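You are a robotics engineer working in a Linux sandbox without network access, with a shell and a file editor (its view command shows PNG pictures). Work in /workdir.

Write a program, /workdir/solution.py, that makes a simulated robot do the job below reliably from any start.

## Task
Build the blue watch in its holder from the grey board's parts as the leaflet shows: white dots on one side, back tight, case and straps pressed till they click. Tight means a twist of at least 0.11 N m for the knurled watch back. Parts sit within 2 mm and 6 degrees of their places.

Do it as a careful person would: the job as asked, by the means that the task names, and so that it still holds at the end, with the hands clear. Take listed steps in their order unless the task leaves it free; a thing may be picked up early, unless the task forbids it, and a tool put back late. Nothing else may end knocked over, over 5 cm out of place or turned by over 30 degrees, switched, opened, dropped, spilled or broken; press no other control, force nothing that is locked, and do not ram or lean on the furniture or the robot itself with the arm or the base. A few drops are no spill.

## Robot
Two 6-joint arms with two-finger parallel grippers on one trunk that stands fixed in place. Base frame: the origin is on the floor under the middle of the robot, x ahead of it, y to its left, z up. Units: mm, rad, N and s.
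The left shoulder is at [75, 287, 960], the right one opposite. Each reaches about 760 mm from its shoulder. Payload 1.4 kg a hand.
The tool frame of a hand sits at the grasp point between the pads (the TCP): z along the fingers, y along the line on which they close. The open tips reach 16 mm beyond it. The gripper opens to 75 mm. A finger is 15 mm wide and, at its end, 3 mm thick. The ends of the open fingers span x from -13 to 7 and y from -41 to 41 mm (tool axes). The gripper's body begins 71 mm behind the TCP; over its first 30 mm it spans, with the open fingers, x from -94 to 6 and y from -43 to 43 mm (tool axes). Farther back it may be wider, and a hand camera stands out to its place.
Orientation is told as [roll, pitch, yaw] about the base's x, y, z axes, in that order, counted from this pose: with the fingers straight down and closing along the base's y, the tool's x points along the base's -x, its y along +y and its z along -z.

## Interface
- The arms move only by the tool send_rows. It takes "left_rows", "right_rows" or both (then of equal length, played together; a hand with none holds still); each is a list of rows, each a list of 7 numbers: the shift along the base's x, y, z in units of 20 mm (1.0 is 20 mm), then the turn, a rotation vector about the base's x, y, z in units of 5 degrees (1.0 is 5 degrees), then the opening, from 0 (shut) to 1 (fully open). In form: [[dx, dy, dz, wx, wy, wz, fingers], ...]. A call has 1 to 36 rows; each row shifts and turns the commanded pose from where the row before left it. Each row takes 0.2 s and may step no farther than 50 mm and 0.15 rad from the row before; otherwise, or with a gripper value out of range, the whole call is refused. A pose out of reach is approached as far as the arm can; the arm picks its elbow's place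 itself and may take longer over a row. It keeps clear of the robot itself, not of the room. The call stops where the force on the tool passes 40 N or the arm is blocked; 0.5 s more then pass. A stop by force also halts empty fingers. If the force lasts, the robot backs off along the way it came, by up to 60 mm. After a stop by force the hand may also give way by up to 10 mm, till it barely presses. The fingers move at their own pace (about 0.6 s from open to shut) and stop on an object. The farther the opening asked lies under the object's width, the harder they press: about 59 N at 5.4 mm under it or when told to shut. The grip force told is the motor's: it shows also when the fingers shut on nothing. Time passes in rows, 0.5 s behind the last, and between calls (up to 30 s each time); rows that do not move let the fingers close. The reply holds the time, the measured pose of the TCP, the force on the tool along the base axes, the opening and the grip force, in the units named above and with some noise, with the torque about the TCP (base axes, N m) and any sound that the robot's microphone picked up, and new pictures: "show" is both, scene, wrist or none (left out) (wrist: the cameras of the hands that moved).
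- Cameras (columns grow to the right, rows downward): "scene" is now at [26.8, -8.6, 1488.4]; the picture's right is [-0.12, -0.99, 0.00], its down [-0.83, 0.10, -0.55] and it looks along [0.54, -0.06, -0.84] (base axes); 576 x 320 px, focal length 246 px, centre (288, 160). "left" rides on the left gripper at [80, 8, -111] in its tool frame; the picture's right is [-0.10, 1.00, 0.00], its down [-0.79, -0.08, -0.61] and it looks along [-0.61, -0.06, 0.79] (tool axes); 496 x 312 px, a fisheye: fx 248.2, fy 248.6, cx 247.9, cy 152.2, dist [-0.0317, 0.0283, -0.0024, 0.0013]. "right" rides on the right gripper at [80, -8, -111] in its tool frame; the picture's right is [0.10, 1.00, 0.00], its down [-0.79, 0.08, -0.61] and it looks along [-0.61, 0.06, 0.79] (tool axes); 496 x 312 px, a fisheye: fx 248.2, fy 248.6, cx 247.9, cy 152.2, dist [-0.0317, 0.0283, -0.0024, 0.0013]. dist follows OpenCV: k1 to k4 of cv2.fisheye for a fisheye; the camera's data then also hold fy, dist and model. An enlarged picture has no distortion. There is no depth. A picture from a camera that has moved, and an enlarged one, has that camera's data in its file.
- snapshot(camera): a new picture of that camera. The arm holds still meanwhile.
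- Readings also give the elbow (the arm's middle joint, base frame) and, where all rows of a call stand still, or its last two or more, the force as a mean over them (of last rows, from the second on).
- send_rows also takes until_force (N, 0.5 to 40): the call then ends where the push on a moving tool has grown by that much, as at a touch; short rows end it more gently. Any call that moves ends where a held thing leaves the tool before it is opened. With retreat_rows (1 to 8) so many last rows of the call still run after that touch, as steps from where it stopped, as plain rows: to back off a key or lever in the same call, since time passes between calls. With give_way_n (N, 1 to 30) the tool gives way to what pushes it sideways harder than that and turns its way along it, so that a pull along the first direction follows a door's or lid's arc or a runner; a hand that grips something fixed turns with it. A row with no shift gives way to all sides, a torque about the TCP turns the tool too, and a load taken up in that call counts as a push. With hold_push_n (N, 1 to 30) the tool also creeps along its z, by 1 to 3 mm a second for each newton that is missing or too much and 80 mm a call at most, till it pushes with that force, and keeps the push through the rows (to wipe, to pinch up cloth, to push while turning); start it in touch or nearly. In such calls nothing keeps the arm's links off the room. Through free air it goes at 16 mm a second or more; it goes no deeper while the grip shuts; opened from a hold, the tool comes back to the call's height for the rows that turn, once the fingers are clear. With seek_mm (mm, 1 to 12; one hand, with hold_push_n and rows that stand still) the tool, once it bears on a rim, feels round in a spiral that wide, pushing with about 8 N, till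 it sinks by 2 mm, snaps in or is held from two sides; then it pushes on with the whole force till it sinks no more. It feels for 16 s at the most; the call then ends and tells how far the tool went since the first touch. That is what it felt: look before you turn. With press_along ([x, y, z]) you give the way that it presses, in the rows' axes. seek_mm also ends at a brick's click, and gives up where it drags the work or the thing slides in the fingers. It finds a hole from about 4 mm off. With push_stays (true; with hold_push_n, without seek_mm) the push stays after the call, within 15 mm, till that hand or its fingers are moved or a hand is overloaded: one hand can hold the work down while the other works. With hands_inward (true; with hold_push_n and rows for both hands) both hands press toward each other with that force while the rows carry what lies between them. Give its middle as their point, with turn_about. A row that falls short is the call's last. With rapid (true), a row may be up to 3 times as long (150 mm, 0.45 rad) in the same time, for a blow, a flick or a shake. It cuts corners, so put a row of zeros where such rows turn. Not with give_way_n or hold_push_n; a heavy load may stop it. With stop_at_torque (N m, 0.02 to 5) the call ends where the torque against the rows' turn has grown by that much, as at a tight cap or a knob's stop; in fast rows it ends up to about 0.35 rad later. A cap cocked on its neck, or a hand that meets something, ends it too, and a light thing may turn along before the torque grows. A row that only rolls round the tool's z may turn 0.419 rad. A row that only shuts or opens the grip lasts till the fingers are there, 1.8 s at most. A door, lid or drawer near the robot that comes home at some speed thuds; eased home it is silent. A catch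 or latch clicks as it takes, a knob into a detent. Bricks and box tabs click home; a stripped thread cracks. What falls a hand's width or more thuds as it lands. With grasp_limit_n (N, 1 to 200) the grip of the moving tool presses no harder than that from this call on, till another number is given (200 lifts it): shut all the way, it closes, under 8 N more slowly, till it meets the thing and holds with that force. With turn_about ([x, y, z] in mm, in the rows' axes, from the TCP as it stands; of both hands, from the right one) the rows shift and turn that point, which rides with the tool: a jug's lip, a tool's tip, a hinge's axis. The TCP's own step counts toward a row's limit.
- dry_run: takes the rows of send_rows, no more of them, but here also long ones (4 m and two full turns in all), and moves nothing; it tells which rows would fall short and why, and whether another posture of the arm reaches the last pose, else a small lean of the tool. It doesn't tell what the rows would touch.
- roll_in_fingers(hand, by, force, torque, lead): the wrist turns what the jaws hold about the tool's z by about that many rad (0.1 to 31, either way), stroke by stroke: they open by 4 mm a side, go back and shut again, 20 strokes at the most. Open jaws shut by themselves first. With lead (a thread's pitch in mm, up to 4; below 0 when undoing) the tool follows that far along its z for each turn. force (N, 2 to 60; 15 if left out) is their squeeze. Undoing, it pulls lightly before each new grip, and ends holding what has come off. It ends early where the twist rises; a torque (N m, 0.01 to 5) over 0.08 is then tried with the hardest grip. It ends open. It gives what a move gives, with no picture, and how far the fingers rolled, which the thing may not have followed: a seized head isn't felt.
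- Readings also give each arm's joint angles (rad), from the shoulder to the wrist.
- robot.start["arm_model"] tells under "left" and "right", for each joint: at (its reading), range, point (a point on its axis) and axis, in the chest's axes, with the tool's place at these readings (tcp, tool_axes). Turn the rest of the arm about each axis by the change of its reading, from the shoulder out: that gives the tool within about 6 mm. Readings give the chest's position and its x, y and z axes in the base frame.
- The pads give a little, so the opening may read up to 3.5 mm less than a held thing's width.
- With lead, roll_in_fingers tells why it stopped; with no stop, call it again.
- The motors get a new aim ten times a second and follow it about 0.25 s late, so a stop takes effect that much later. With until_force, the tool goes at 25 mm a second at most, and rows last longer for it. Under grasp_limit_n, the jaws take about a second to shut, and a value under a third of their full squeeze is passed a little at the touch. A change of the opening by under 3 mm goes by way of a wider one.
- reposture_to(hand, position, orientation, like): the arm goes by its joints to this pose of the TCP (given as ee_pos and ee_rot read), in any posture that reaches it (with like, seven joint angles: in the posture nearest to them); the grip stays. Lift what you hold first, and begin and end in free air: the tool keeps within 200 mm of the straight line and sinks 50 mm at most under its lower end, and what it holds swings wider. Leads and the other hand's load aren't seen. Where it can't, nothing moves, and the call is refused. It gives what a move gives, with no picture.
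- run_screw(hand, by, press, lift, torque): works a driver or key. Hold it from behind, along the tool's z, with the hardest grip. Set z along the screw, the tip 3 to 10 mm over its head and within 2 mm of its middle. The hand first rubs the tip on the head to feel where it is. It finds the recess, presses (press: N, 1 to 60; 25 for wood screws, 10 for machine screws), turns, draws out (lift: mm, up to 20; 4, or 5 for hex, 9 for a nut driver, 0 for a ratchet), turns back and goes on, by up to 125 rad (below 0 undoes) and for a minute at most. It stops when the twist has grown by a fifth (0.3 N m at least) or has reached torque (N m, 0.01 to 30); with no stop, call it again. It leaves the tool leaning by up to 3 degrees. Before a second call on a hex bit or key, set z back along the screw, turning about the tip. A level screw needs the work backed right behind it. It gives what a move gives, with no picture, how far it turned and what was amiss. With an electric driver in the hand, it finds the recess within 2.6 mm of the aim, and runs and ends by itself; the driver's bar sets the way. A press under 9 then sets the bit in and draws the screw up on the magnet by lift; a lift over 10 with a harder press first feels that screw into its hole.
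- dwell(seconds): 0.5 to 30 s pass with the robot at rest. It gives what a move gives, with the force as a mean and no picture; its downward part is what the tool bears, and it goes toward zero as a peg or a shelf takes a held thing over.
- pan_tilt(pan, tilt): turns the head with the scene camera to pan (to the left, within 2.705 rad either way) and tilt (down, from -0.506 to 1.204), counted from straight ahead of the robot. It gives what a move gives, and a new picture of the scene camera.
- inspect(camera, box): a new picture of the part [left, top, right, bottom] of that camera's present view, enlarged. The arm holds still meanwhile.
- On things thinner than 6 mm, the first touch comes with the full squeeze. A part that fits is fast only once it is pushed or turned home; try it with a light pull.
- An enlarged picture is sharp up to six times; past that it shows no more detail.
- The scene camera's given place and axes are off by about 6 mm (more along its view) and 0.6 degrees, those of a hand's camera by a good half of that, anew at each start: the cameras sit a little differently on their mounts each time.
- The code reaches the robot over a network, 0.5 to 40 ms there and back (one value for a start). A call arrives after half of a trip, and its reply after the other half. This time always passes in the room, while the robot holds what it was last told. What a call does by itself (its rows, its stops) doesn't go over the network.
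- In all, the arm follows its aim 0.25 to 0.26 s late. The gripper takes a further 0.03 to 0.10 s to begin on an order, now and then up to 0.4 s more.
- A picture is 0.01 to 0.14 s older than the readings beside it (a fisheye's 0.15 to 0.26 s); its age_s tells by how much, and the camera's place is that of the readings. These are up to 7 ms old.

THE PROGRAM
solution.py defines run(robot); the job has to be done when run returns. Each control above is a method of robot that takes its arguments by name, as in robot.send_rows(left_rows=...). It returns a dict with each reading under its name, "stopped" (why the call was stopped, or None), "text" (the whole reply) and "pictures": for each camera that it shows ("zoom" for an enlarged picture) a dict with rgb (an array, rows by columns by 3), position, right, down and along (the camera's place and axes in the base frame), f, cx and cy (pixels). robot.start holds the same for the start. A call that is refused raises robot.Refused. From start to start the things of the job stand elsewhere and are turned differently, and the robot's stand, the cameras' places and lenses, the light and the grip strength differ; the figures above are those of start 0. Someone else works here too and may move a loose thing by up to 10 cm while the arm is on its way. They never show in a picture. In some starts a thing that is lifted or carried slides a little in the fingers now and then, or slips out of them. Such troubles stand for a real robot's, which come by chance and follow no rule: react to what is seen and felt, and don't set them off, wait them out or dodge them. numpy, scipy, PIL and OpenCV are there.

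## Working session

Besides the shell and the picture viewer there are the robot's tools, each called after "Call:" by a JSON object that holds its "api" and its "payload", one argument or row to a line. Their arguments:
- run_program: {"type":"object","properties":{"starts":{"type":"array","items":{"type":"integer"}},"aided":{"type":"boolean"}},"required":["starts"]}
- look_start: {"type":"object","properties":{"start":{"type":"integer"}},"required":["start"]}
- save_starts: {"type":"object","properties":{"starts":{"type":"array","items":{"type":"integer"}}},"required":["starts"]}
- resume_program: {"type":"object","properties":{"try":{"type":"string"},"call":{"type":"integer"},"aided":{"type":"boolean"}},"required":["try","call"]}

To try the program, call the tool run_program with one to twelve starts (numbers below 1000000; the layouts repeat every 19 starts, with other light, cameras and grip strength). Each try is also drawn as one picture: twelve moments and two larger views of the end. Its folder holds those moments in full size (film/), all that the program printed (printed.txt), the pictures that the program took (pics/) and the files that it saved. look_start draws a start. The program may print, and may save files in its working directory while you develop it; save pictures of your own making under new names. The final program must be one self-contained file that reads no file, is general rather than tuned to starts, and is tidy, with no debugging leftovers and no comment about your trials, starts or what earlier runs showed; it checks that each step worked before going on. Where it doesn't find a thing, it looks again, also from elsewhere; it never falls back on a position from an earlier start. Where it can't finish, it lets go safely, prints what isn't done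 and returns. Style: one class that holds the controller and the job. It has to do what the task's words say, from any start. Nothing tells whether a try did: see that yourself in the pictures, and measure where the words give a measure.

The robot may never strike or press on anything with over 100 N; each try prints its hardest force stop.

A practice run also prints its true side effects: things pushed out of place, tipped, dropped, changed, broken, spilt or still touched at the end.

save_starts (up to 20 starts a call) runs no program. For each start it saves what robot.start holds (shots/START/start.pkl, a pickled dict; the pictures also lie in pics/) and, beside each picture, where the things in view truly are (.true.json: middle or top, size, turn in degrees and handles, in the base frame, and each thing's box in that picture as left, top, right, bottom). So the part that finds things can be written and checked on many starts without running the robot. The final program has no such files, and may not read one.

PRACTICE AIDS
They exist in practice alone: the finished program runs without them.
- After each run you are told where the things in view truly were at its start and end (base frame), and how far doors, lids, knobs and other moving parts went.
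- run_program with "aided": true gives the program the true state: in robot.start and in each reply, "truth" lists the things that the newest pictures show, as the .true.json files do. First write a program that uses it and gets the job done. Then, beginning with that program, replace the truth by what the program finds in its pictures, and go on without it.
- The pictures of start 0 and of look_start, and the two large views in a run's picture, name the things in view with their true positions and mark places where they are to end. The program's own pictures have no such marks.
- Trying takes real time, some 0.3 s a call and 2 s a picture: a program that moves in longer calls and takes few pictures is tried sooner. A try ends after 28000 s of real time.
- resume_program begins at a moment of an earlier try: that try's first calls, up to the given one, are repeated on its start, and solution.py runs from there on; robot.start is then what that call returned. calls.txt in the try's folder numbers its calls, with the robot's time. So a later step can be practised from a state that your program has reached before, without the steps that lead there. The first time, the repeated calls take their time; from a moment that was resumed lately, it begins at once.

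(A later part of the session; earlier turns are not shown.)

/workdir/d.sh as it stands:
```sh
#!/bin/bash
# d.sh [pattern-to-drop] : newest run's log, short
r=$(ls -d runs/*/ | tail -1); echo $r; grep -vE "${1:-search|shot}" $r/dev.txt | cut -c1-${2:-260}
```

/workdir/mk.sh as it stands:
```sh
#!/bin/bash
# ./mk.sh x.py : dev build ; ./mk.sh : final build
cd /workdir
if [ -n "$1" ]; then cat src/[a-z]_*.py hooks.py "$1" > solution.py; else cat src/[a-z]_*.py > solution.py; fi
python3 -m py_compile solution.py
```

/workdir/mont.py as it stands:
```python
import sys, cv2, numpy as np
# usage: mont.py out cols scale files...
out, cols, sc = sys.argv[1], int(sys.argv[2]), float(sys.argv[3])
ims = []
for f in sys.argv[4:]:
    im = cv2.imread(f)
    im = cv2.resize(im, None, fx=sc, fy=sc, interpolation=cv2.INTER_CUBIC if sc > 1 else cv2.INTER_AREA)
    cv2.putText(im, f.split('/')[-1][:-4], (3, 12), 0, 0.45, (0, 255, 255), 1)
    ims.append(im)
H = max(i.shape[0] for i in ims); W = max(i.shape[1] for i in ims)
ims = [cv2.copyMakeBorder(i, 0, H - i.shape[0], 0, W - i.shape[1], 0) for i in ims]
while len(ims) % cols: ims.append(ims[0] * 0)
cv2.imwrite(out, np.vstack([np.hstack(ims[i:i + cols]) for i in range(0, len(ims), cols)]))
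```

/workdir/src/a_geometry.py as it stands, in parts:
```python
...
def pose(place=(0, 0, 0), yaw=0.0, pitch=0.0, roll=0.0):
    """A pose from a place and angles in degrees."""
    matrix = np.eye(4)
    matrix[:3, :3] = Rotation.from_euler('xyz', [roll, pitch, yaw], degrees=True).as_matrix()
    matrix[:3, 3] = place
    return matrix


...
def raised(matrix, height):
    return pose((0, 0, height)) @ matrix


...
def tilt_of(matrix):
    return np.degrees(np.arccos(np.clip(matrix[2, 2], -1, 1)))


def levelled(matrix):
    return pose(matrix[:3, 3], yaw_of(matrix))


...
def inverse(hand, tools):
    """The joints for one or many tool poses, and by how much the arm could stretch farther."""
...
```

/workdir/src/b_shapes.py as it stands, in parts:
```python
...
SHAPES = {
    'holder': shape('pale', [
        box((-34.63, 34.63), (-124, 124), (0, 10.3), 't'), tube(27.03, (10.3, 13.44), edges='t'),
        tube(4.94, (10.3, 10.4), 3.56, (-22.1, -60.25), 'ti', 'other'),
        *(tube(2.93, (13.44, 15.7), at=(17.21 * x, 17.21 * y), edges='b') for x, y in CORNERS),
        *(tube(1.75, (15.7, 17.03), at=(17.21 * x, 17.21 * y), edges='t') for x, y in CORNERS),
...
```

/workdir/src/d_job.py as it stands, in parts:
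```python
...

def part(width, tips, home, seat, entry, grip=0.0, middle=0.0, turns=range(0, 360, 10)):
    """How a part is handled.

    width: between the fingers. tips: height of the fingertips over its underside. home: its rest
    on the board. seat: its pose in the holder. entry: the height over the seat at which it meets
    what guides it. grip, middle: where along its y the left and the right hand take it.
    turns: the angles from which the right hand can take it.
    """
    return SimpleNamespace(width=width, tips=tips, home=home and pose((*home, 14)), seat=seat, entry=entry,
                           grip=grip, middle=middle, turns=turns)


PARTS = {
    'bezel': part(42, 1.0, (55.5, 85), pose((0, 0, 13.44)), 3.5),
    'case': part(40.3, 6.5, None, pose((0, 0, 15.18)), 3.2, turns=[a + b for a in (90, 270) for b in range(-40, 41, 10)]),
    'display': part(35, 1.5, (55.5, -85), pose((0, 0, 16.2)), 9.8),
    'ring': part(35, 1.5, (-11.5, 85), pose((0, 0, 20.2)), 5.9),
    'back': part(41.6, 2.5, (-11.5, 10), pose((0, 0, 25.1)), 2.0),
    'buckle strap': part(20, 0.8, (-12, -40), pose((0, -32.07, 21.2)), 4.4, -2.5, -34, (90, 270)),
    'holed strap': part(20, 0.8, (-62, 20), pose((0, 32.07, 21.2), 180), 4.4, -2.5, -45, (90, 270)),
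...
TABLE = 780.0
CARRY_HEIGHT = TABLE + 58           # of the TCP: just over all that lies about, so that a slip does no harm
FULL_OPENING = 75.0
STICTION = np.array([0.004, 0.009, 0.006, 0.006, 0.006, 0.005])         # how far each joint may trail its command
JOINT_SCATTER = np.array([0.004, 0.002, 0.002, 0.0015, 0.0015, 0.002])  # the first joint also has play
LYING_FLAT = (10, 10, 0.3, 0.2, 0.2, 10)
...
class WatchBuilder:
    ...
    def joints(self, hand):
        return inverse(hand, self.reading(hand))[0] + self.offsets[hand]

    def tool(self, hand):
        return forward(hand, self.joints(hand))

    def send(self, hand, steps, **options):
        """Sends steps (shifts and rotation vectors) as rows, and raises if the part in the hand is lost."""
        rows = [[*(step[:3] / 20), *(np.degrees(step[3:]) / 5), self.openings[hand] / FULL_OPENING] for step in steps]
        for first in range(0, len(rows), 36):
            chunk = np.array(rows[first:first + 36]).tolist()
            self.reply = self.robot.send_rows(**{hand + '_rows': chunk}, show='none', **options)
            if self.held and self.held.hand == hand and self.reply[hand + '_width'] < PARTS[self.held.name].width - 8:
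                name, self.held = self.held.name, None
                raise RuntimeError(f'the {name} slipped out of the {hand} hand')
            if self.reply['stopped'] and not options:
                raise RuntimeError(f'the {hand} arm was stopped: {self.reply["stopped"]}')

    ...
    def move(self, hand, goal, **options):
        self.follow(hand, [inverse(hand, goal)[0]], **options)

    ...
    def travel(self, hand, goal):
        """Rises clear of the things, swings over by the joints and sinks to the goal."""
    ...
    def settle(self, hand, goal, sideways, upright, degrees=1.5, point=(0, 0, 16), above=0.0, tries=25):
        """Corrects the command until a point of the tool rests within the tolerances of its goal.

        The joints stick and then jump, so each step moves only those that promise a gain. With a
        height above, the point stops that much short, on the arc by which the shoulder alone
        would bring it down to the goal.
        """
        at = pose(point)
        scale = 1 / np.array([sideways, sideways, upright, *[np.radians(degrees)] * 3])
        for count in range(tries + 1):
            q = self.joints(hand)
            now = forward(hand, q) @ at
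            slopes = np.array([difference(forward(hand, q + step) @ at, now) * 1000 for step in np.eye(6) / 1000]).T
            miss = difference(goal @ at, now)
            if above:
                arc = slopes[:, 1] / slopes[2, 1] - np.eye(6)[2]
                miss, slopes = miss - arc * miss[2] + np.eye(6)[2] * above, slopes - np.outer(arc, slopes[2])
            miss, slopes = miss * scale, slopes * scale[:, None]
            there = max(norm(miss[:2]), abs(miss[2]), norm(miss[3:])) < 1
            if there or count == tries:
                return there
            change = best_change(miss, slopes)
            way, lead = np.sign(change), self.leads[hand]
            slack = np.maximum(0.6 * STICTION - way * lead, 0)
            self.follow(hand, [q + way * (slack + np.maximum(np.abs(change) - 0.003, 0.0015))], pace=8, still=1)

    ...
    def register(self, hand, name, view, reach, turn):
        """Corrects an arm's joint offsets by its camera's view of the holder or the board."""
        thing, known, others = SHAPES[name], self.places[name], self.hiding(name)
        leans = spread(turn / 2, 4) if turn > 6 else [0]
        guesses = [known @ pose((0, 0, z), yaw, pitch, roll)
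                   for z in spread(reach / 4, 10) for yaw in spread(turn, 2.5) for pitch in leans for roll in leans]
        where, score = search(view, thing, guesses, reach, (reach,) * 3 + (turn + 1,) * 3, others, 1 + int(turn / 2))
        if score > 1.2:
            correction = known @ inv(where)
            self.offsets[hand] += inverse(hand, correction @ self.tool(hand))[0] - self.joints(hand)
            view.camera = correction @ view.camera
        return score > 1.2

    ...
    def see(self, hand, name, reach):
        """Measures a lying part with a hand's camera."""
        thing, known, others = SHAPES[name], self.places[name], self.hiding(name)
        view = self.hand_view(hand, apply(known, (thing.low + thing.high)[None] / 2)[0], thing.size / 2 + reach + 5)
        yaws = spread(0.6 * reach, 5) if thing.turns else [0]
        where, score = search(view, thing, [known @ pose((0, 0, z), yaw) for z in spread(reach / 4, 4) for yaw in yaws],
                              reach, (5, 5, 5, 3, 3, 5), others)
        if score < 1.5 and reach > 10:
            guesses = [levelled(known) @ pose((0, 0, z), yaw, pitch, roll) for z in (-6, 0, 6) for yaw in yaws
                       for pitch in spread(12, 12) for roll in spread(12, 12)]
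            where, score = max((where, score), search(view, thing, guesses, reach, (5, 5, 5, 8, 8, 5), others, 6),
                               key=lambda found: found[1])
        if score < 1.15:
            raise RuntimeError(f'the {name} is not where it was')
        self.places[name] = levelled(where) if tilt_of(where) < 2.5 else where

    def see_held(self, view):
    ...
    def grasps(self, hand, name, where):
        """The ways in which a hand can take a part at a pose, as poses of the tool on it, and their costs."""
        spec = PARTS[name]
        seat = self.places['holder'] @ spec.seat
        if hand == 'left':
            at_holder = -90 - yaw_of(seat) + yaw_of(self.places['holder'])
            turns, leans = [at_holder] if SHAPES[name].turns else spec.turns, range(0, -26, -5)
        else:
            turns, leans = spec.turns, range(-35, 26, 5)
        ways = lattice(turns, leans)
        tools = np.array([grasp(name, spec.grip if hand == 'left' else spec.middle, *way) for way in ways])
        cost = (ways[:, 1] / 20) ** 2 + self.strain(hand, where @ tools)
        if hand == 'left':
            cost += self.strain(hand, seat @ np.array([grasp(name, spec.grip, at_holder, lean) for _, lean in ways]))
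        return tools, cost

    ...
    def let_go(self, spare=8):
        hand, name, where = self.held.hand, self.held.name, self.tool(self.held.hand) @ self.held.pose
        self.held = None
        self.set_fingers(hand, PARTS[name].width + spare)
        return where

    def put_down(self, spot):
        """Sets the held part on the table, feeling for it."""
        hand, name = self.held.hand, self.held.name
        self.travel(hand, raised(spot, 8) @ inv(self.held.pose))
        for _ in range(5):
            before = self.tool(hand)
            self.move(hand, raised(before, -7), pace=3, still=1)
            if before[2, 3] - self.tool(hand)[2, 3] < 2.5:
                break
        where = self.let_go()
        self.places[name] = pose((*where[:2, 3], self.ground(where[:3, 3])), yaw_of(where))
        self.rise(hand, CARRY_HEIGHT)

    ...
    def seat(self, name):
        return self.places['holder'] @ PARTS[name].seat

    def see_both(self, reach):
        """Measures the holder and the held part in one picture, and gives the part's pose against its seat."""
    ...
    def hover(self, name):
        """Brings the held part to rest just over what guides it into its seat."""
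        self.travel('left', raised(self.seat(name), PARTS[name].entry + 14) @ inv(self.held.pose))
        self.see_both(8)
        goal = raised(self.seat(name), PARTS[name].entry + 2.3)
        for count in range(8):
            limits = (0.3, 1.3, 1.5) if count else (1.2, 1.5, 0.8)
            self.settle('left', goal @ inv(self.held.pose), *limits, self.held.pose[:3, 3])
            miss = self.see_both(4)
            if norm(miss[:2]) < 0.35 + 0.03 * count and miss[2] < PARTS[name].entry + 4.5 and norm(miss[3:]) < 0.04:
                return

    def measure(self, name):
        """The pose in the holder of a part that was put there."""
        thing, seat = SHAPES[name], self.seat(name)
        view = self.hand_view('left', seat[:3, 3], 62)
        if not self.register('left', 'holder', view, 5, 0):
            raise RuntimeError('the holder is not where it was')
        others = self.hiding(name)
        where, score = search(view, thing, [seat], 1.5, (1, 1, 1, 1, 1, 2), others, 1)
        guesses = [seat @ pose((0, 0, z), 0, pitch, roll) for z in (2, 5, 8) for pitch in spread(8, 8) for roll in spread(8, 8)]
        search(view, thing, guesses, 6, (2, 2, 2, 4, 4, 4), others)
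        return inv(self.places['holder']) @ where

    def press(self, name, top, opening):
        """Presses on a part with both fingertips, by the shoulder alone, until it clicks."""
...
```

```bash
cd /workdir && ./d.sh 'shot|\[2\]|spot' 200 | tail -n +8; tail -22 runs/027_start2/joints.txt; wc -l solution.py src/*
```

```text
  offsets [-0.39  1.06 -0.72  0.75  2.2   0.04] mount [  77.35    9.84 -105.95]
calibrate right board @call 10 t=35.0
   [4] search board n=15 r=40 score 2.10 [ 448.94 -135.08  769.4 ] rpy[-1.4  3.5 -2.2] moved [ -6.35 -12.01  -9.99] 1.3s
  offsets [ 1.09 -3.11  3.12 -3.76  0.28  1.34] mount [  83.12   -9.6  -105.52]
take left bezel @call 13 t=38.8
   [5] search bezel n=5 r=25 score 1.94 [508.5  -44.9  792.82] rpy[-0.8 -0.7  0.3] moved [-0.88 -7.58 -0.55] 0.8s
   [6] search bezel n=1 r=8 score 1.95 [506.68 -44.99 793.13] rpy[-0.7 -0.7  0.3] moved [-1.82 -0.09  0.32] 0.6s
  settle True in 1: miss [ 0.36 -0.06 -0.36  0.23 -0.35  0.17]
  settle True in 5: miss [ 0.06 -0.11  0.14  0.27 -0.32 -0.27]
  held [ 5.96  0.   17.19] rpy[-155.     0.5   90. ] w 40.6 51.0 tool [505.35 -43.9  834.75] rpy[ -0.5 -24.7 -39.2]
hover bezel @call 29 t=62.6
   [7] search holder n=1 r=8 score 1.66 [410.04 163.69 778.42] rpy[-0.1 -0.8  0.1] moved [-0.73  3.2  -1.29] 0.5s
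   [7] search bezel n=1 r=2.5 score 1.83 [411.83 156.91 813.44] rpy[-0.8  1.8 -0.4] moved [-0.08 -0.32 -0.07] 0.2s
  seen [ 1.05 -3.58 20.29 -0.76  1.78 -0.3 ]
  settle True in 2: miss [-0.6   0.4   0.14  0.45 -0.07  0.15]
   [8] search holder n=1 r=4 score 2.16 [411.18 158.13 779.54] rpy[ 0.3  0.  -0.1] moved [ 0.41 -2.35 -0.17] 0.5s
   [8] search bezel n=1 r=2.5 score 1.78 [410.94 162.55 798.97] rpy[-0.8  0.  -0.3] moved [-0.01 -0.    0.  ] 0.2s
  seen [ 0.17  2.07  5.82 -0.85  0.04 -0.16]
  settle True in 9: miss [-0.19  0.    0.32  1.02 -0.03  0.1 ]
   [9] search holder n=1 r=4 score 2.17 [410.31 158.93 780.13] rpy[-0.1  0.1 -0.4] moved [-0.46 -1.56  0.42] 0.3s
   [9] search bezel n=1 r=2.5 score 1.76 [411.39 162.02 798.22] rpy[-0.9 -0.1  0.1] moved [-0.01 -0.    0.  ] 0.1s
  seen [ 0.61  1.53  5.07 -0.95 -0.1   0.2 ]
  settle True in 16: miss [-0.07  0.15 -0.27  1.18 -0.04  0.05]
   [10] search holder n=1 r=4 score 2.18 [411.01 160.78 779.8 ] rpy[ 0.1  0.1 -0. ] moved [0.24 0.29 0.09] 0.4s
   [10] search bezel n=1 r=2.5 score 1.77 [410.61 160.04 799.11] rpy[-1.2 -0.1 -0.3] moved [ 0.04 -0.02 -0.02] 0.1s
  seen [-0.16 -0.44  5.96 -1.2  -0.12 -0.14]
  settle True in 17: miss [-0.01 -0.2  -0.39  0.77  0.19 -0.7 ]
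   [11] search holder n=1 r=4 score 2.18 [410.25 159.98 779.15] rpy[-0.   0.  -0.2] moved [-0.52 -0.51 -0.56] 0.4s
   [11] search bezel n=1 r=2.5 score 1.78 [411.26 161.2  799.91] rpy[-0.8 -0.2  0.6] moved [-0.03  0.    0.01] 0.2s
  seen [ 0.49  0.71  6.76 -0.75 -0.19  0.78]
  settle True in 8: miss [ 0.28  0.1   0.78  1.09 -0.11  0.23]
   [12] search holder n=1 r=4 score 2.17 [411.01 161.02 780.13] rpy[ 0.   0.1 -0.1] moved [0.24 0.53 0.42] 0.2s
   [12] search bezel n=1 r=2.5 score 1.76 [410.23 159.88 797.75] rpy[-1.1  0.1 -0.4] moved [-0.01  0.02 -0.  ] 0.1s
  seen [-0.54 -0.61  4.6  -1.1   0.11 -0.29]
  settle True in 10: miss [-0.1  -0.05 -0.94  0.89  0.42 -0.33]
   [13] search holder n=1 r=4 score 2.16 [410.65 160.09 779.99] rpy[-0.  -0.1 -0.2] moved [-0.12 -0.4   0.28] 0.3s
   [13] search bezel n=1 r=2.5 score 1.78 [411.03 160.93 799.61] rpy[-0.8 -0.4  0.2] moved [0.02 0.   0.  ] 0.1s
  seen [ 0.26  0.44  6.46 -0.85 -0.43  0.36]
  settle True in 9: miss [-0.23  0.11 -0.74  0.99  0.33 -0.45]
   [14] search holder n=1 r=4 score 2.19 [410.8  160.78 779.12] rpy[ 0. -0. -0.] moved [ 0.03  0.29 -0.59] 0.5s
   [14] search bezel n=1 r=2.5 score 1.80 [411.   160.1  800.26] rpy[-1.  -0.3  0.2] moved [ 0.02 -0.01 -0.02] 0.2s
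  seen [ 0.23 -0.39  7.11 -0.99 -0.3   0.34]
  held [ 5.69 -0.06 17.41] rpy[-156.2   -0.3   89.7] w 40.7 50.4 tool [410.85 162.24 818.45] rpy[  0.7 -24.8 -90.3]
let_go @call 111 t=141.2
  moved in release [-0.01 -0.1   0.31  0.05  0.16  0.  ]
measure bezel @call 114 t=145.7
   [15] search holder n=1 r=5 score 2.20 [410.74 160.28 780.36] rpy[-0.   0.1 -0.3] moved [-0.03 -0.21  0.65] 0.4s
   [15] search bezel n=1 r=1.5 score 1.69 [410.78 160.05 793.31] rpy[ 0.1  0.1 -0.1] moved [ 0.01 -0.44  0.16] 0.2s
   [15] search bezel n=27 r=6 score 1.69 [410.79 160.25 793.47] rpy[ 0.2  0.1 -0.1] moved [ 0.02 -0.23 -4.68] 1.3s
  measured [ 0.01 -0.44  0.16] rpy[0.1 0.1 0. ]
take right case @call 118 t=155.7
   [16] search case n=35 r=25 score 1.87 [ 482.6  -367.92  788.2 ] rpy[ -1.3  -0.1 -69.1] moved [ 6.53 -1.69  8.2 ] 2.4s
   [17] search case n=3 r=8 score 1.93 [ 483.39 -367.97  788.7 ] rpy[ -1.1  -0.3 -69.2] moved [ 0.79 -0.05  0.5 ] 0.4s
  settle True in 3: miss [ 1.19  0.08  0.18 -0.03 -0.57 -0.19]
  settle True in 13: miss [-0.17  0.23 -0.46  0.24 -0.08 -0.02]
  held [ 0.67  0.   22.88] rpy[-179.9   -0.2  -80.2] w 38.8 51.2 tool [ 485.17 -368.28  839.03] rpy[-0.2 -0.1 30.5]
put_down @call 143 t=185.5
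let_go @call 165 t=212.2
  call 166 send_rows {'show': 'none'} stopped: stopped in row 1 (right hand): the force on the tool passed its limit at 40 N (the readings are from after the stop); the commanded pose is now the measu
144 r 1043.2 49.4 -85.3 38.3 -2.1 -95.7 1033.0 3.0 -47.0 16.0 -3.0 -85.0 -1.1 -1.3 -0.3 340.9 26.7 840.6
145 r 7.9 42.3 -30.7 15.8 0.0 -8.4 9.0 49.0 -40.0 19.0 -2.0 -7.0 0.2 -2.0 0.4 338.1 29.6 829.2
146 r 0.0 22.3 64.9 -90.8 4.1 -1.5 2.0 21.0 51.0 -82.0 2.0 -5.0 -0.3 -0.6 3.2 338.2 31.5 806.3
147 r 0.0 0.0 14.9 -6.8 0.0 0.0 0.0 0.0 -2.0 2.0 -0.0 -0.0 -0.2 -0.1 2.9 338.1 31.4 806.3
148 r 0.0 0.0 14.8 -7.1 0.0 0.0 0.0 -3.0 9.0 -5.0 -2.0 -0.0 1.6 1.5 6.2 337.9 31.4 806.1
149 r 0.0 0.0 13.9 -6.6 0.0 0.0 0.0 -2.0 3.0 -4.0 2.0 -0.0 1.5 2.3 8.2 338.0 31.2 805.9
150 r 0.0 6.3 0.0 11.4 0.0 0.0 0.0 0.0 2.0 -1.0 -2.0 -0.0 1.7 2.0 7.6 337.7 31.2 806.0
151 r 0.0 6.4 0.0 1.5 0.0 0.0 0.0 2.0 -4.0 3.0 -0.0 -0.0 -0.7 -0.5 6.6 337.6 30.8 805.9
152 r 0.0 6.0 0.0 1.5 0.0 0.0 0.0 -2.0 4.0 -2.0 -0.0 -0.0 1.4 1.3 8.6 337.7 30.8 805.7
153 r 0.0 5.6 0.0 1.5 0.0 0.0 0.0 2.0 -4.0 4.0 -0.0 -0.0 0.6 0.6 7.7 337.6 30.6 805.7
154 r 0.0 0.0 11.7 -15.4 0.0 0.0 0.0 0.0 0.0 0.0 -0.0 -0.0 -0.3 0.8 9.8 337.5 30.7 805.6
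155 r 0.0 0.0 11.3 -6.6 0.0 0.0 0.0 -4.0 7.0 -7.0 -0.0 -0.0 1.7 1.9 10.8 337.7 30.5 805.6
156 r 0.0 5.4 0.0 10.0 0.0 0.0 0.0 2.0 0.0 2.0 -0.0 -0.0 1.4 0.9 12.1 337.4 30.4 805.4
157 r 0.0 5.0 0.0 0.0 0.0 0.0 2.0 0.0 0.0 0.0 -2.0 -0.0 0.3 0.5 11.5 337.4 30.2 805.0
158 r 0.0 4.0 0.0 0.0 0.0 -1.6 0.0 0.0 0.0 0.0 -0.0 -0.0 2.3 0.7 11.7 337.4 30.2 805.0
159 r 0.0 4.0 0.0 0.0 0.0 -1.5 -2.0 2.0 -3.0 3.0 -0.0 -2.0 0.0 0.4 12.6 337.5 30.0 804.9
160 r 0.0 0.0 7.9 -6.1 1.5 7.3 0.0 0.0 2.0 0.0 -0.0 2.0 0.4 1.5 14.1 337.3 30.0 804.9
161 r 0.0 3.4 0.0 0.0 1.5 0.0 2.0 1.0 -6.0 3.0 -0.0 -0.0 0.5 -0.9 13.9 337.0 30.2 804.9
162 r 0.0 3.6 0.0 0.0 0.0 0.0 0.0 0.0 0.0 0.0 -0.0 -0.0 1.3 0.5 15.0 337.0 30.1 804.9
163 r 0.0 3.5 0.0 0.0 0.0 0.0 -2.0 7.0 -10.0 9.0 -0.0 -0.0 -0.5 0.4 15.8 337.5 29.8 804.8
164 r 0.0 0.0 7.2 -5.2 1.5 0.0 2.0 -1.0 2.0 0.0 -0.0 -0.0 0.5 1.2 16.3 337.0 30.0 804.8
165 r -0.0 8.9 12.0 -21.0 0.0 -0.0 0.0 1.0 0.0 0.0 -0.0 -0.0 1.6 1.3 18.9 336.9 30.2 804.6
  1070 solution.py
   104 src/a_geometry.py
   162 src/b_shapes.py
   209 src/c_vision.py
   502 src/d_job.py
  2047 total
```

```bash
cd /workdir && awk '$1>44 && $1<112 {printf "%s | %5s %5s %5s %5s %5s %5s | %3d %3d %3d %3d %3d %3d | %s %s %s\n", $1,$3,$4,$5,$6,$7,$8,$9,$10,$11,$12,$13,$14,$18,$19,$20}' runs/027_start2/joints.txt
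```

```text
45 |   0.0 -12.7   0.0   1.5  -9.7  -1.5 |   2  -2   0   3  -5  -5 | 409.5 159.3 820.7
47 |  -1.5   0.0   0.0   0.0   0.0   0.0 |  -2   0   0   0   0   0 | 409.3 158.9 820.7
48 |   0.0  -1.8   0.0   0.0  -6.5   4.3 |   0   0   0   0   0   3 | 408.9 158.5 820.5
49 |   0.0  -1.5   0.0   0.0  -1.5   4.1 |   0   0   0   0  -2   2 | 408.8 158.4 820.6
50 |   0.0  -1.5   0.0   0.0  -1.5   0.0 |  -1   0   0   0   0   0 | 408.6 158.0 820.7
51 |   0.0  -1.5   0.0   0.0   0.0   0.0 |   0   0   0   4   0   0 | 408.1 158.4 820.9
52 |   0.0   0.0   0.0  -4.3  -1.5   0.0 |   1   0   0  -6  -7   0 | 408.8 157.0 821.1
53 |   0.0   0.0   0.0   2.4   5.8  -7.9 |  -1   0  -1   4   2  -2 | 408.3 157.4 821.0
54 |   0.0  -1.5   0.0   0.0   1.7   0.0 |   1   0   0   3   0   0 | 407.9 157.6 821.0
55 |   0.0   0.0   0.0  -3.3   1.5   0.0 |  -1   0   0   0   0   0 | 407.9 157.4 821.0
56 |   0.0   0.0   0.0  -1.5   1.5   0.0 |   0   0   0  -5   2   4 | 408.6 157.2 821.3
57 |   0.0   0.0   0.0   0.0   1.5   0.0 |   1  -1   0   0   1  -5 | 409.4 157.6 821.5
58 |   0.0   0.0   0.0   7.0   0.0  -5.7 |   0   1   0   2  -1  -2 | 408.5 157.8 820.9
59 |   0.0  -1.5   0.0   0.0   1.5   0.0 |   0   0   0   2   0   0 | 408.5 158.2 821.0
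60 |   0.0  -1.5   0.0   0.0 -11.1  -4.2 |  -1  -1   0  -2   0  -2 | 408.9 157.0 821.8
61 |   0.0   0.0   0.0   0.0  11.0  11.1 |   0   0   0   2   0   0 | 408.7 157.5 821.7
62 |   0.0   0.0   0.0   0.0   1.5   0.0 |   1   0   0   0   0   0 | 409.0 157.7 821.7
64 |   0.0   0.0   0.0   0.0   1.5   0.0 |   0   0   0   0   0   0 | 409.0 157.7 821.7
65 |   0.0   0.0   0.0   0.0   1.5   0.0 |   0   0   0   3   7   0 | 408.6 158.9 821.5
66 |   0.0   0.0   0.0  -1.5  -5.5   1.5 |  -1   0   0   0  -4   0 | 408.5 158.4 821.5
67 |   0.0   0.0   0.0  -1.5   0.0   2.8 |   0   0   0   0   0   0 | 408.5 158.4 821.6
68 |   0.0   0.0   0.0  -1.5   0.0   2.7 |   0  -4   3 -14   2   9 | 410.0 157.5 822.4
69 |   0.0   9.6   0.0   3.0   0.0 -11.5 |   0   0   0   7   0  -5 | 408.6 158.4 821.7
70 |   0.0   0.0   0.0  -8.5   0.0  12.4 |   0   0   0  -7   0   8 | 409.6 157.7 821.8
71 |   0.0   0.0   0.0   2.8   0.0 -11.0 |   0   0   0   0   0  -3 | 409.7 157.6 821.8
72 |   0.0   0.0   0.0   3.0   0.0 -11.1 |   0   2   0   0   0 -12 | 410.4 157.6 821.7
73 |   0.0   0.0   0.0   3.1   0.0   0.0 |   0  -2   0   4   0  -4 | 409.8 158.1 821.9
74 |   0.0   0.0   0.0   0.0   0.0  16.6 |   0   0   0   5   0  11 | 408.2 158.2 821.7
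75 |   0.0   0.0   0.0  -6.4   0.0 -11.3 |   0   2  -3   0   0  -4 | 409.5 157.6 822.3
76 |   0.0   0.0   0.0   0.0   8.3  15.1 |   1   0   1  -4   0   4 | 410.5 158.5 822.3
77 |   0.0   3.8   0.0   9.2 -10.6   0.0 |  -1   0  -1  11   0   1 | 407.3 158.4 822.1
78 |   0.0   1.5   0.0  -4.2   0.0 -12.2 |  -2   0   0  -9   0  -3 | 409.4 157.5 822.1
79 |   0.0   0.0   0.0   0.0  10.3  16.4 |   2   0   0   0   3   7 | 409.4 158.1 822.0
80 |   0.0   0.0   0.0   0.0   0.0   4.1 |  -2   0   0   0   2   9 | 409.1 158.2 821.9
82 |   0.0   1.5   0.0   0.0  -5.6  -6.5 |   2   0   0   0   0   0 | 409.3 158.5 821.9
83 |   0.0   1.5   0.0   0.0  -3.7  -3.3 |  -2   0   0   2   0  -4 | 408.9 158.3 821.7
84 |   0.0   1.5   0.0   0.0  -2.3  -6.0 |   3   0   0   0  -7  -5 | 408.9 158.0 821.8
85 |   0.0   1.5   0.0   0.0  -3.7  -3.3 |   0   0   0   0   0   0 | 408.9 158.0 821.8
86 |   0.0   1.5   0.0   0.0  -1.5  -3.3 |   0   7   0  -4  -2 -11 | 409.8 157.9 820.0
87 |   0.0  -9.9   0.0   4.2  -1.5   0.0 |  -1   0   0   4   0   0 | 408.7 157.9 820.0
88 |   0.0  -1.5   0.0   0.0  -1.5   3.1 |   0   0   0   0  -1   0 | 408.6 157.1 820.3
89 |   0.0   0.0   0.0   0.0  11.1   1.5 |   0   0   0   2   0   0 | 408.5 157.5 820.2
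91 |   0.0  -1.5   0.0   0.0   1.5   2.9 |   0   0   0   0   0   0 | 408.5 157.5 820.3
92 |   0.0  -1.5   0.0   0.0   1.5   2.1 |   1   0   0   0   0   0 | 408.6 158.2 820.1
93 |   0.0  -1.5   0.0   0.0   0.0   0.0 |  -1  -2   0   0   1   0 | 408.4 157.4 820.3
94 |   0.0  -1.5   0.0   0.0   2.0   2.1 |   0  -2   5  -4   0   4 | 407.4 157.9 820.2
95 |   0.0  -1.5   0.0 -10.1   1.5   2.6 |   0   0   0  -2   2   7 | 407.7 157.6 820.2
96 |   0.0  -1.5   0.0   0.0   1.5  -5.7 |   0   0   0   0  -2  -2 | 407.9 158.1 820.2
97 |   0.0  -1.5   0.0   0.0   1.5  -5.3 |   0  -1   0  -5   2  -5 | 409.6 158.0 820.6
98 |   0.0  -1.5   0.0   4.0   0.0   0.0 |   0  -2   0   0   0   0 | 409.7 157.8 821.1
99 |   0.0   0.0   0.0   1.5   0.0   0.0 |  -2  -4   0   5   7   0 | 409.0 158.2 822.1
100 |   0.0   0.0   0.0   0.0  -3.4   9.5 |   0   0   0  -1  -2   9 | 408.9 158.1 822.3
102 |   0.0  11.2   0.0   0.0  -2.2  -1.9 |   0   2   0   0   0   0 | 408.7 158.4 821.9
103 |   0.0   0.0   0.0   0.0  -1.5  -1.6 |   0  -2   0   1   0   0 | 408.6 158.2 822.0
104 |   0.0   0.0   0.0   0.0  -1.5  -1.6 |   0   0   0   0   0   0 | 408.6 158.2 822.0
105 |   0.0   0.0   0.0   0.0  -1.5  -1.6 |   2   2   0   0  -5  -7 | 408.7 158.2 822.1
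106 |   0.0   1.5   0.0   0.0  -2.6  -6.8 |  -2   0   0   4   0  -2 | 408.0 157.7 821.8
107 |   0.0   0.0   0.0  -1.8  10.2   8.7 |   0   0  -2   0   5   0 | 408.5 158.0 821.9
108 |   0.0   0.0   0.0  -2.1   0.0  11.1 |   2   0   0   0  -1   3 | 408.5 159.0 822.0
109 |   0.0   1.5   0.0  -1.5  -8.2   0.0 |   1   0   0  -7  -2   6 | 409.9 158.2 822.2
110 |   0.0   1.5   0.0   4.7  -2.0  -5.6 |  -1   0  -2   5   0   0 | 408.9 157.6 822.4
```

```bash
cd /workdir
python3 - <<'EOF'
s = open('src/d_job.py').read()
s = s.replace("""        scale = 1 / np.array([sideways, sideways, upright, *[np.radians(degrees)] * 3])""", """        scale = 1 / np.r_[sideways, sideways, upright, np.radians(degrees) * np.ones(3)]""")
s = s.replace("""            if there or count == tries:
                return there""", """            if there or count == tries or self.push(hand) > TOUCH:
                return there""")
s = s.replace("""    def send(self, hand""", """    def push(self, hand):
        \"\"\"The force with which the tool bears down.\"\"\"
        return self.reply[hand + '_wrist_force'][2]

    def correct(self, hand, change):
        \"\"\"Takes up that the tool truly stands off its reckoned pose by a change.\"\"\"
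        self.offsets[hand] += inverse(hand, change @ self.tool(hand))[0] - self.joints(hand)

    def send(self, hand""")
s = s.replace("""            self.offsets[hand] += inverse(hand, correction @ self.tool(hand))[0] - self.joints(hand)
""", """            self.correct(hand, correction)
""")
s = s.replace("FULL_OPENING = 75.0\n", "FULL_OPENING = 75.0\nTOUCH = 7.0                         # N; more than the joints' friction shows\n")
s = s.replace("""        self.places[name] = levelled(where) if tilt_of(where) < 2.5 else where
""", """        if tilt_of(where) < 2.5:
            lift = pose((0, 0, known[2, 3] - where[2, 3]))
            self.correct(hand, lift)
            where = lift @ levelled(where)
        self.places[name] = where
""")
a = s.index("        self.travel(hand, raised(spot, 8)"); b = s.index("        where = self.let_go()\n")
s = s[:a] + """        self.travel(hand, raised(spot, 12) @ inv(self.held.pose))
        for _ in range(8):
            before = self.tool(hand)
            self.move(hand, raised(before, -5), pace=3, still=1)
            if before[2, 3] - self.tool(hand)[2, 3] < 2 and self.push(hand) > TOUCH / 2:
                break
        self.move(hand, raised(self.tool(hand), self.push(hand)), still=1)
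""" + s[b:]
s = s.replace("def part(width, tips, home, seat, entry, grip", "def part(width, tips, home, seat, entry, play, grip").replace("seat=seat, entry=entry,\n                           grip", "seat=seat, entry=entry,\n                           play=play, grip")
s = s.replace("13.44)), 3.5)", "13.44)), 3.5, 0.8)").replace("15.18)), 3.2,", "15.18)), 3.8, 0.5,").replace("16.2)), 9.8)", "16.2)), 9.8, 0.45)").replace("20.2)), 5.9)", "20.2)), 5.9, 0.6)").replace("25.1)), 2.0)", "25.1)), 2.0, 0.4)").replace("4.4, -2.5", "4.4, 0.35, -2.5")
a = s.index("        self.travel('left', raised(self.seat(name), PARTS[name].entry + 14)"); b = s.index("    def measure")
s = s[:a] + """        spec = PARTS[name]
        degrees = np.array([2.3, 2.3, 1.8 if SHAPES[name].turns else 10])
        self.travel('left', raised(self.seat(name), spec.entry + 14) @ inv(self.held.pose))
        self.see_both(8)
        goal = raised(self.seat(name), spec.entry + 2.3)
        for count in range(14):
            limits = (0.8 * spec.play, 1.3, degrees) if count else (1.2, 1.5, 0.8)
            self.settle('left', goal @ inv(self.held.pose), *limits, self.held.pose[:3, 3], tries=12)
            miss = self.see_both(4)
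            if norm(miss[:2]) < spec.play + 0.02 * count and miss[2] < spec.entry + 4.5 and norm(np.degrees(miss[3:]) / degrees) < 1.1:
                return

""" + s[b:]
s = s.replace("CARRY_HEIGHT = TABLE + 58 ", "CARRY_HEIGHT = TABLE + 62 ")
open('src/d_job.py', 'w').write(s)
EOF
./mk.sh x6.py
```

```text
(no output)
```

Call:
{"api": "run_program", "payload": {
  "starts": [2]
}}

```text
start 2: the program crashed; ended at 760 s after 439 calls; force stops 0; side effects: wa short is still touched; picture: runs/028_start2/film.png
truly, at the start (base frame, mm): orange bezel middle [510.0, -40.0, 797.0], turned -90.0 degrees; round display board middle [510.0, -210.0, 798.0], turned -90.0 degrees; yellow retaining ring middle [443.0, -40.0, 797.0], turned -90.0 degrees; blue watch case middle [477.0, -375.0, 786.0], turned -160.0 degrees; knurled watch back middle [443.0, -115.0, 798.0], turned -90.0 degrees; buckle strap middle [443.0, -199.0, 797.0], turned -90.0 degrees; holed strap middle [393.0, -152.0, 797.0], turned 90.0 degrees; watch holder middle [410.0, 160.0, 793.0], turned -90.0 degrees; watch kit board middle [455.0, -125.0, 787.0], turned -90.0 degrees; watch leaflet middle [596.0, 244.0, 913.0], turned -87.0 degrees
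truly, at the end (base frame, mm): orange bezel middle [410.0, 161.0, 798.0], turned -141.0 degrees; round display board middle [410.0, 160.0, 802.0], turned -91.0 degrees; yellow retaining ring middle [410.0, 161.0, 804.0], turned -33.0 degrees; blue watch case middle [410.0, 161.0, 803.0], turned -89.0 degrees; knurled watch back middle [410.0, 161.0, 810.0], turned 55.0 degrees; buckle strap middle [409.0, 92.0, 824.0], turned -90.0 degrees; holed strap middle [393.0, -152.0, 797.0], turned 90.0 degrees; watch holder middle [410.0, 160.0, 793.0], turned -90.0 degrees; watch leaflet middle [596.0, 243.0, 913.0], turned -87.0 degrees; watch kit board middle [455.0, -125.0, 787.0], turned -90.0 degrees; antistatic brush middle [669.0, -75.0, 786.0], turned 0.0 degrees; circuit board middle [640.0, -150.0, 790.0], turned -90.0 degrees; open watch head middle [640.0, -150.0, 789.0], turned -90.0 degrees; circuit board middle [635.0, -205.0, 790.0], turned -55.0 degrees; open watch head middle [635.0, -205.0, 789.0], turned -90.0 degrees; bottom gift box middle [834.0, 60.0, 807.0], turned -94.0 degrees
truly, parts that move: test jig power switch slides from 0 (shut) to 12 (open) mm: 0 at the start, 0 to 0 on the way, 0 at the end; bottom gift box lid turns from 0 (shut) to 150 (open) degrees: -0 at the start, -0 to -0 on the way, -0 at the end
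Traceback (most recent call last):
  File "solution.py", line 1085, in run
    drop(b, n); log('PRESS', b.press(n, 4.2, 13.)); b.set_fingers('left', 60.); b.measure(n)
    ~~~~^^^^^^
  File "solution.py", line 1067, in drop
    b.fetch(name); b.hover(name); t = b.tool('left'); b.let_go(); b.built[name] = PARTS[name].seat
                   ~~~~~~~^^^^^^
  File "solution.py", line 1032, in g
    r = f(self, *a, **k)
  File "solution.py", line 957, in hover
    self.see_both(8)
    ~~~~~~~~~~~~~^^^
  File "solution.py", line 1032, in g
    r = f(self, *a, **k)
  File "solution.py", line 948, in see_both
    raise RuntimeError('the holder is not where it was')
RuntimeError: the holder is not where it was
```

```bash
cd /workdir && ./d.sh 'shot|search|spot|settle|joint angles|elbow|chest|head pan|^right|let_go|calibrate|offsets' 330 | cut -c1-330; grep search runs/028_start2/dev.txt | tail -8
```

```text
runs/028_start2/
survey @call 0 t=0.0
take left bezel @call 13 t=34.5
  held [ 5.92  0.   16.9 ] rpy[-154.8    0.4   90. ] w 40.8 50.8 tool [506.73 -43.7  842.31] rpy[ -0.3 -25.  -39.8]
hover bezel @call 42 t=71.9
  seen [-0.29 -1.16 18.37 -1.92  0.86 -0.09]
  seen [ 2.97  1.53  7.55 -0.66 -0.27  0.65]
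  seen [-0.66  0.2   4.86 -0.81  0.03 -1.16]
  held [ 5.77 -0.08 16.42] rpy[-156.    -0.    89.8] w 40.8 50.7 tool [410.23 162.27 815.33] rpy[  0.1 -24.8 -91.5]
  moved in release [ 0.1   0.   -0.1  -0.   -0.05 -0.1 ]
measure bezel @call 59 t=91.6
  measured [-0.43 -0.04  0.16] rpy[0.1 0.1 0. ]
take right case @call 63 t=101.5
  held [ 0.84  0.   22.66] rpy[179.5   0.3 -60. ] w 39.0 51.0 tool [ 483.26 -366.31  840.99] rpy[ 0.2 -0.6 50.9]
put_down @call 77 t=122.3
take left case @call 91 t=147.9
  held [ 0.07  0.   21.76] rpy[179.6   0.   90.2] w 39.0 50.8 tool [328.74  37.08 843.62] rpy[   0.1    0.3 -107.6]
hover case @call 104 t=167.9
  seen [ 1.64 -1.48 18.5   0.74 -0.42 -0.57]
  seen [-0.7  -0.06  6.76  0.59 -0.15 -0.51]
  seen [-0.06  0.32  4.78  0.23 -0.04 -0.76]
  held [-0.19 -0.04 21.78] rpy[179.7   0.1  90.4] w 39.0 50.9 tool [410.78 160.71 821.46] rpy[ -0.1   0.6 -90.5]
  moved in release [-0.49  0.19  0.04  0.18  0.1  -0.  ]
measure case @call 124 t=188.5
  measured [0.14 0.36 1.27] rpy[0.3 0.7 0.5]
press case 11.86 35.0 @call 125 t=188.5
  call 136 send_rows {'show': 'none'} stopped: None {'heard': 'snap'}
PRESS True
measure case @call 138 t=203.6
  measured [0.22 0.53 0.04] rpy[0.3 0.9 0.5]
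take right display @call 142 t=212.4
  held [ 0.05  0.   16.82] rpy[179.6   0.3  90.1] w 33.6 50.9 tool [ 516.08 -202.01  841.22] rpy[ -0.4   0.5 -89.9]
put_down @call 156 t=235.3
take left display @call 171 t=261.0
  held [ 1.3   0.   17.77] rpy[-179.8   -0.4   89.7] w 33.7 51.0 tool [332.04  33.58 843.26] rpy[  0.4  -0.2 -15.7]
hover display @call 184 t=279.2
  seen [-0.84 -2.3  23.24  0.19  0.06 -0.56]
  seen [-0.51  1.19 11.52 -0.18  0.73 -0.1 ]
  seen [ 0.52  0.13 12.2  -0.51 -0.17  0.14]
  seen [-0.07  0.04 11.87 -0.55 -0.12  0.06]
  held [ 1.45  0.06 17.21] rpy[-178.6   -0.3   89.7] w 33.7 50.7 tool [410.53 159.58 825.03] rpy[  0.4  -1.9 -90.4]
  moved in release [ 0.1  0.   0.1 -0.   0.  -0. ]
measure display @call 209 t=306.3
  measured [ 0.16 -1.13 -0.09] rpy[0.4 0.2 1.2]
take left ring @call 210 t=306.3
  held [-0.03  0.   16.41] rpy[179.7  -0.2  90. ] w 33.6 50.4 tool [440.42 -43.39 844.93] rpy[  -0.1    0.4 -149.8]
hover ring @call 226 t=328.1
  seen [-0.51 -0.17 19.4   0.58  0.3   0.04]
  seen [ 0.41 -0.51  9.66  0.2  -0.3   0.06]
  seen [-0.04 -0.15  8.38  0.27 -0.22  0.07]
  held [-0.19 -0.1  17.19] rpy[-180.    -0.7   90. ] w 33.6 50.6 tool [410.57 160.38 825.48] rpy[  0.9   0.2 -90.1]
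  moved in release [ 0.   0.1  0.  -0.   0.   0. ]
measure ring @call 238 t=342.1
  measured [ 0.46 -0.46  0.22] rpy[ 0.5  0.4 -0. ]
take left back @call 239 t=342.1
  held [ 6.25  0.   18.02] rpy[-155.2    0.8   90. ] w 40.5 51.0 tool [ 435.72 -117.25  841.66] rpy[ -0.8 -24.8 -49.2]
hover back @call 253 t=361.0
  seen [-2.82 -4.98 14.58 -0.53 -0.06 -0.37]
  seen [-0.01  1.06  4.69  0.23  0.32 -0.12]
  seen [ 0.06  0.49  3.51 -0.14  0.35 -0.01]
  seen [-0.08  0.04  3.72 -0.27  0.32 -0.49]
  held [ 1.64 -0.15 16.63] rpy[-154.9   -0.    89.6] w 40.5 51.0 tool [410.97 166.1  824.26] rpy[ -0.1 -25.4 -90.9]
  moved in release [ 0.2  -0.   -0.   -0.   -0.12 -0.2 ]
measure back @call 278 t=389.1
  measured [-0.12 -0.22 -0.28] rpy[0.4 0.  0. ]
measure back @call 307 t=432.6
  measured [0.12 0.27 0.23] rpy[-0.2 -0.   0. ]
CHECKPOINT at back call 322
  call 323 roll_in_fingers {'hand': 'left', 'by': 3.0, 'force': 15, 'torque': 0.15, 'lead': 0.75} stopped: None {'fingers rolled': '3.002', 'strokes': '3'}
t: 474.1
left_ee_pos: [407.5, 158.0, 826.8]
left_ee_rot: [0.002, -0.058, -1.223]
left_wrist_force: [1.1, -0.6, 1.1]
left_mean force: [0.79, -0.65, 0.32]
left_ft_torque: [0.01, 0.03, 0.03]
left_width: 61.7
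left_grasp_force: 0.1
fingers rolled: 3.002
strokes: 3
measure back @call 323 t=474.1
  measured [ 0.25  0.66 -0.03] rpy[ 0.3 -0.  -0. ]
tool [ 2.48  0.26 -1.7 ] rpy[ 0.3 -0.5 -9.9]
  call 332 roll_in_fingers {'hand': 'left', 'by': 3.0, 'force': 15, 'torque': 0.15, 'lead': 0.75} stopped: None {'fingers rolled': '3.002', 'strokes': '3'}
t: 515.8
left_ee_pos: [407.0, 158.1, 823.8]
left_ee_rot: [0.011, -0.052, -1.222]
left_wrist_force: [0.0, -0.2, 0.9]
left_mean force: [0.93, -0.57, 0.2]
left_ft_torque: [-0.02, 0.03, 0.02]
left_width: 74.7
left_grasp_force: 0.1
fingers rolled: 3.002
strokes: 3
measure back @call 332 t=515.8
  measured [-0.19  0.82 -0.13] rpy[0.3 1.  0. ]
tool [ 2.72 -0.49  2.07] rpy[-0.6 -0.4 -9.9]
  call 342 roll_in_fingers {'hand': 'left', 'by': 3.0, 'force': 15, 'torque': 0.15, 'lead': 0.75} stopped: None {'fingers rolled': '3.002', 'strokes': '4'}
t: 598.5
left_ee_pos: [408.2, 157.0, 820.3]
left_ee_rot: [-0.004, -0.061, -1.152]
left_wrist_force: [-0.5, -0.3, 0.2]
left_mean force: [-0.27, -0.06, 0.58]
left_ft_torque: [0.01, 0.0, 0.05]
left_width: 74.6
left_grasp_force: 0.0
fingers rolled: 3.002
strokes: 4
measure back @call 342 t=598.5
  measured [ 0.14  1.04 -0.03] rpy[ 0.2  0.  -0. ]
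tool [0.63 0.46 5.3 ] rpy[ -0.   -1.  -13.8]
  call 353 roll_in_fingers {'hand': 'left', 'by': 3.0, 'force': 15, 'torque': 0.15, 'lead': 0.75} stopped: the twist at the wrist rose to the torque asked for {'fingers rolled': '0.332', 'strokes': '2'}
t: 632.3
left_ee_pos: [408.2, 157.8, 827.3]
left_ee_rot: [0.035, -0.037, -1.991]
left_wrist_force: [-1.5, 0.3, -0.1]
left_mean force: [-1.08, 0.39, -0.11]
left_ft_torque: [0.0, 0.02, 0.01]
left_width: 61.8
left_grasp_force: 0.0
fingers rolled: 0.332
strokes: 2
stopped: the twist at the wrist rose to the torque asked for
measure back @call 353 t=632.3
  measured [0.25 0.77 0.71] rpy[-0.1  0.2  0. ]
tool [ 2.81  1.61 -3.95] rpy[-0.4  0.4 34.5]
take right buckle strap @call 388 t=681.8
  held [-31.75   0.    18.78] rpy[175.5  -0.3 -89.9] w 17.8 51.1 tool [ 443.95 -198.13  841.32] rpy[-0.2 -4.3 90.7]
put_down @call 402 t=704.9
take left buckle strap @call 419 t=732.9
  held [ 3.45  0.   16.57] rpy[-179.8    0.1   89.8] w 19.0 50.8 tool [334.98 111.42 843.71] rpy[  0.4  -0.5 -91.1]
hover buckle strap @call 434 t=755.0
   [56] search holder n=3 r=12 score 1.74 [409.49 156.47 781.03] rpy[0.  0.3 0.3] moved [-1.29 -3.94  1.32] 1.8s
   [57] search holder n=3 r=12 score 1.76 [410.54 159.76 777.1 ] rpy[-0.2 -0.3 -0.6] moved [-0.23 -0.66 -2.61] 1.0s
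   [58] search holder n=3 r=12 score 1.79 [409.93 162.92 778.43] rpy[-0.2 -0.1  0.1] moved [-0.84  2.51 -1.28] 1.0s
   [59] search buckle strap n=35 r=25 score 1.98 [ 443.97 -163.47  792.55] rpy[-2.2  0.3  0.8] moved [ 0.32 -3.01 -0.83] 3.0s
   [60] search buckle strap n=3 r=8 score 1.98 [ 444.56 -164.74  793.91] rpy[-2.1  0.6  0.6] moved [ 0.59 -1.28  0.52] 0.6s
   [61] search buckle strap n=35 r=25 score 1.98 [334.8  114.42 783.17] rpy[ 0.7  0.3 -0.8] moved [-1.78 -1.75  3.17] 3.7s
   [62] search buckle strap n=3 r=8 score 1.96 [334.74 114.76 781.29] rpy[ 1.8  0.1 -1. ] moved [-0.07  0.35  1.29] 0.5s
   [63] search holder n=1 r=8 score 0.93 [416.79 153.97 781.91] rpy[-0.  -0.   0.1] moved [ 6.01 -6.45  2.2 ] 0.5s
```

```bash
cd /workdir
python3 mont.py /tmp/m.png 3 1.0 runs/028_start2/v/{063,062,060,055,056,053}.jpg
```

```text
(no output)
```

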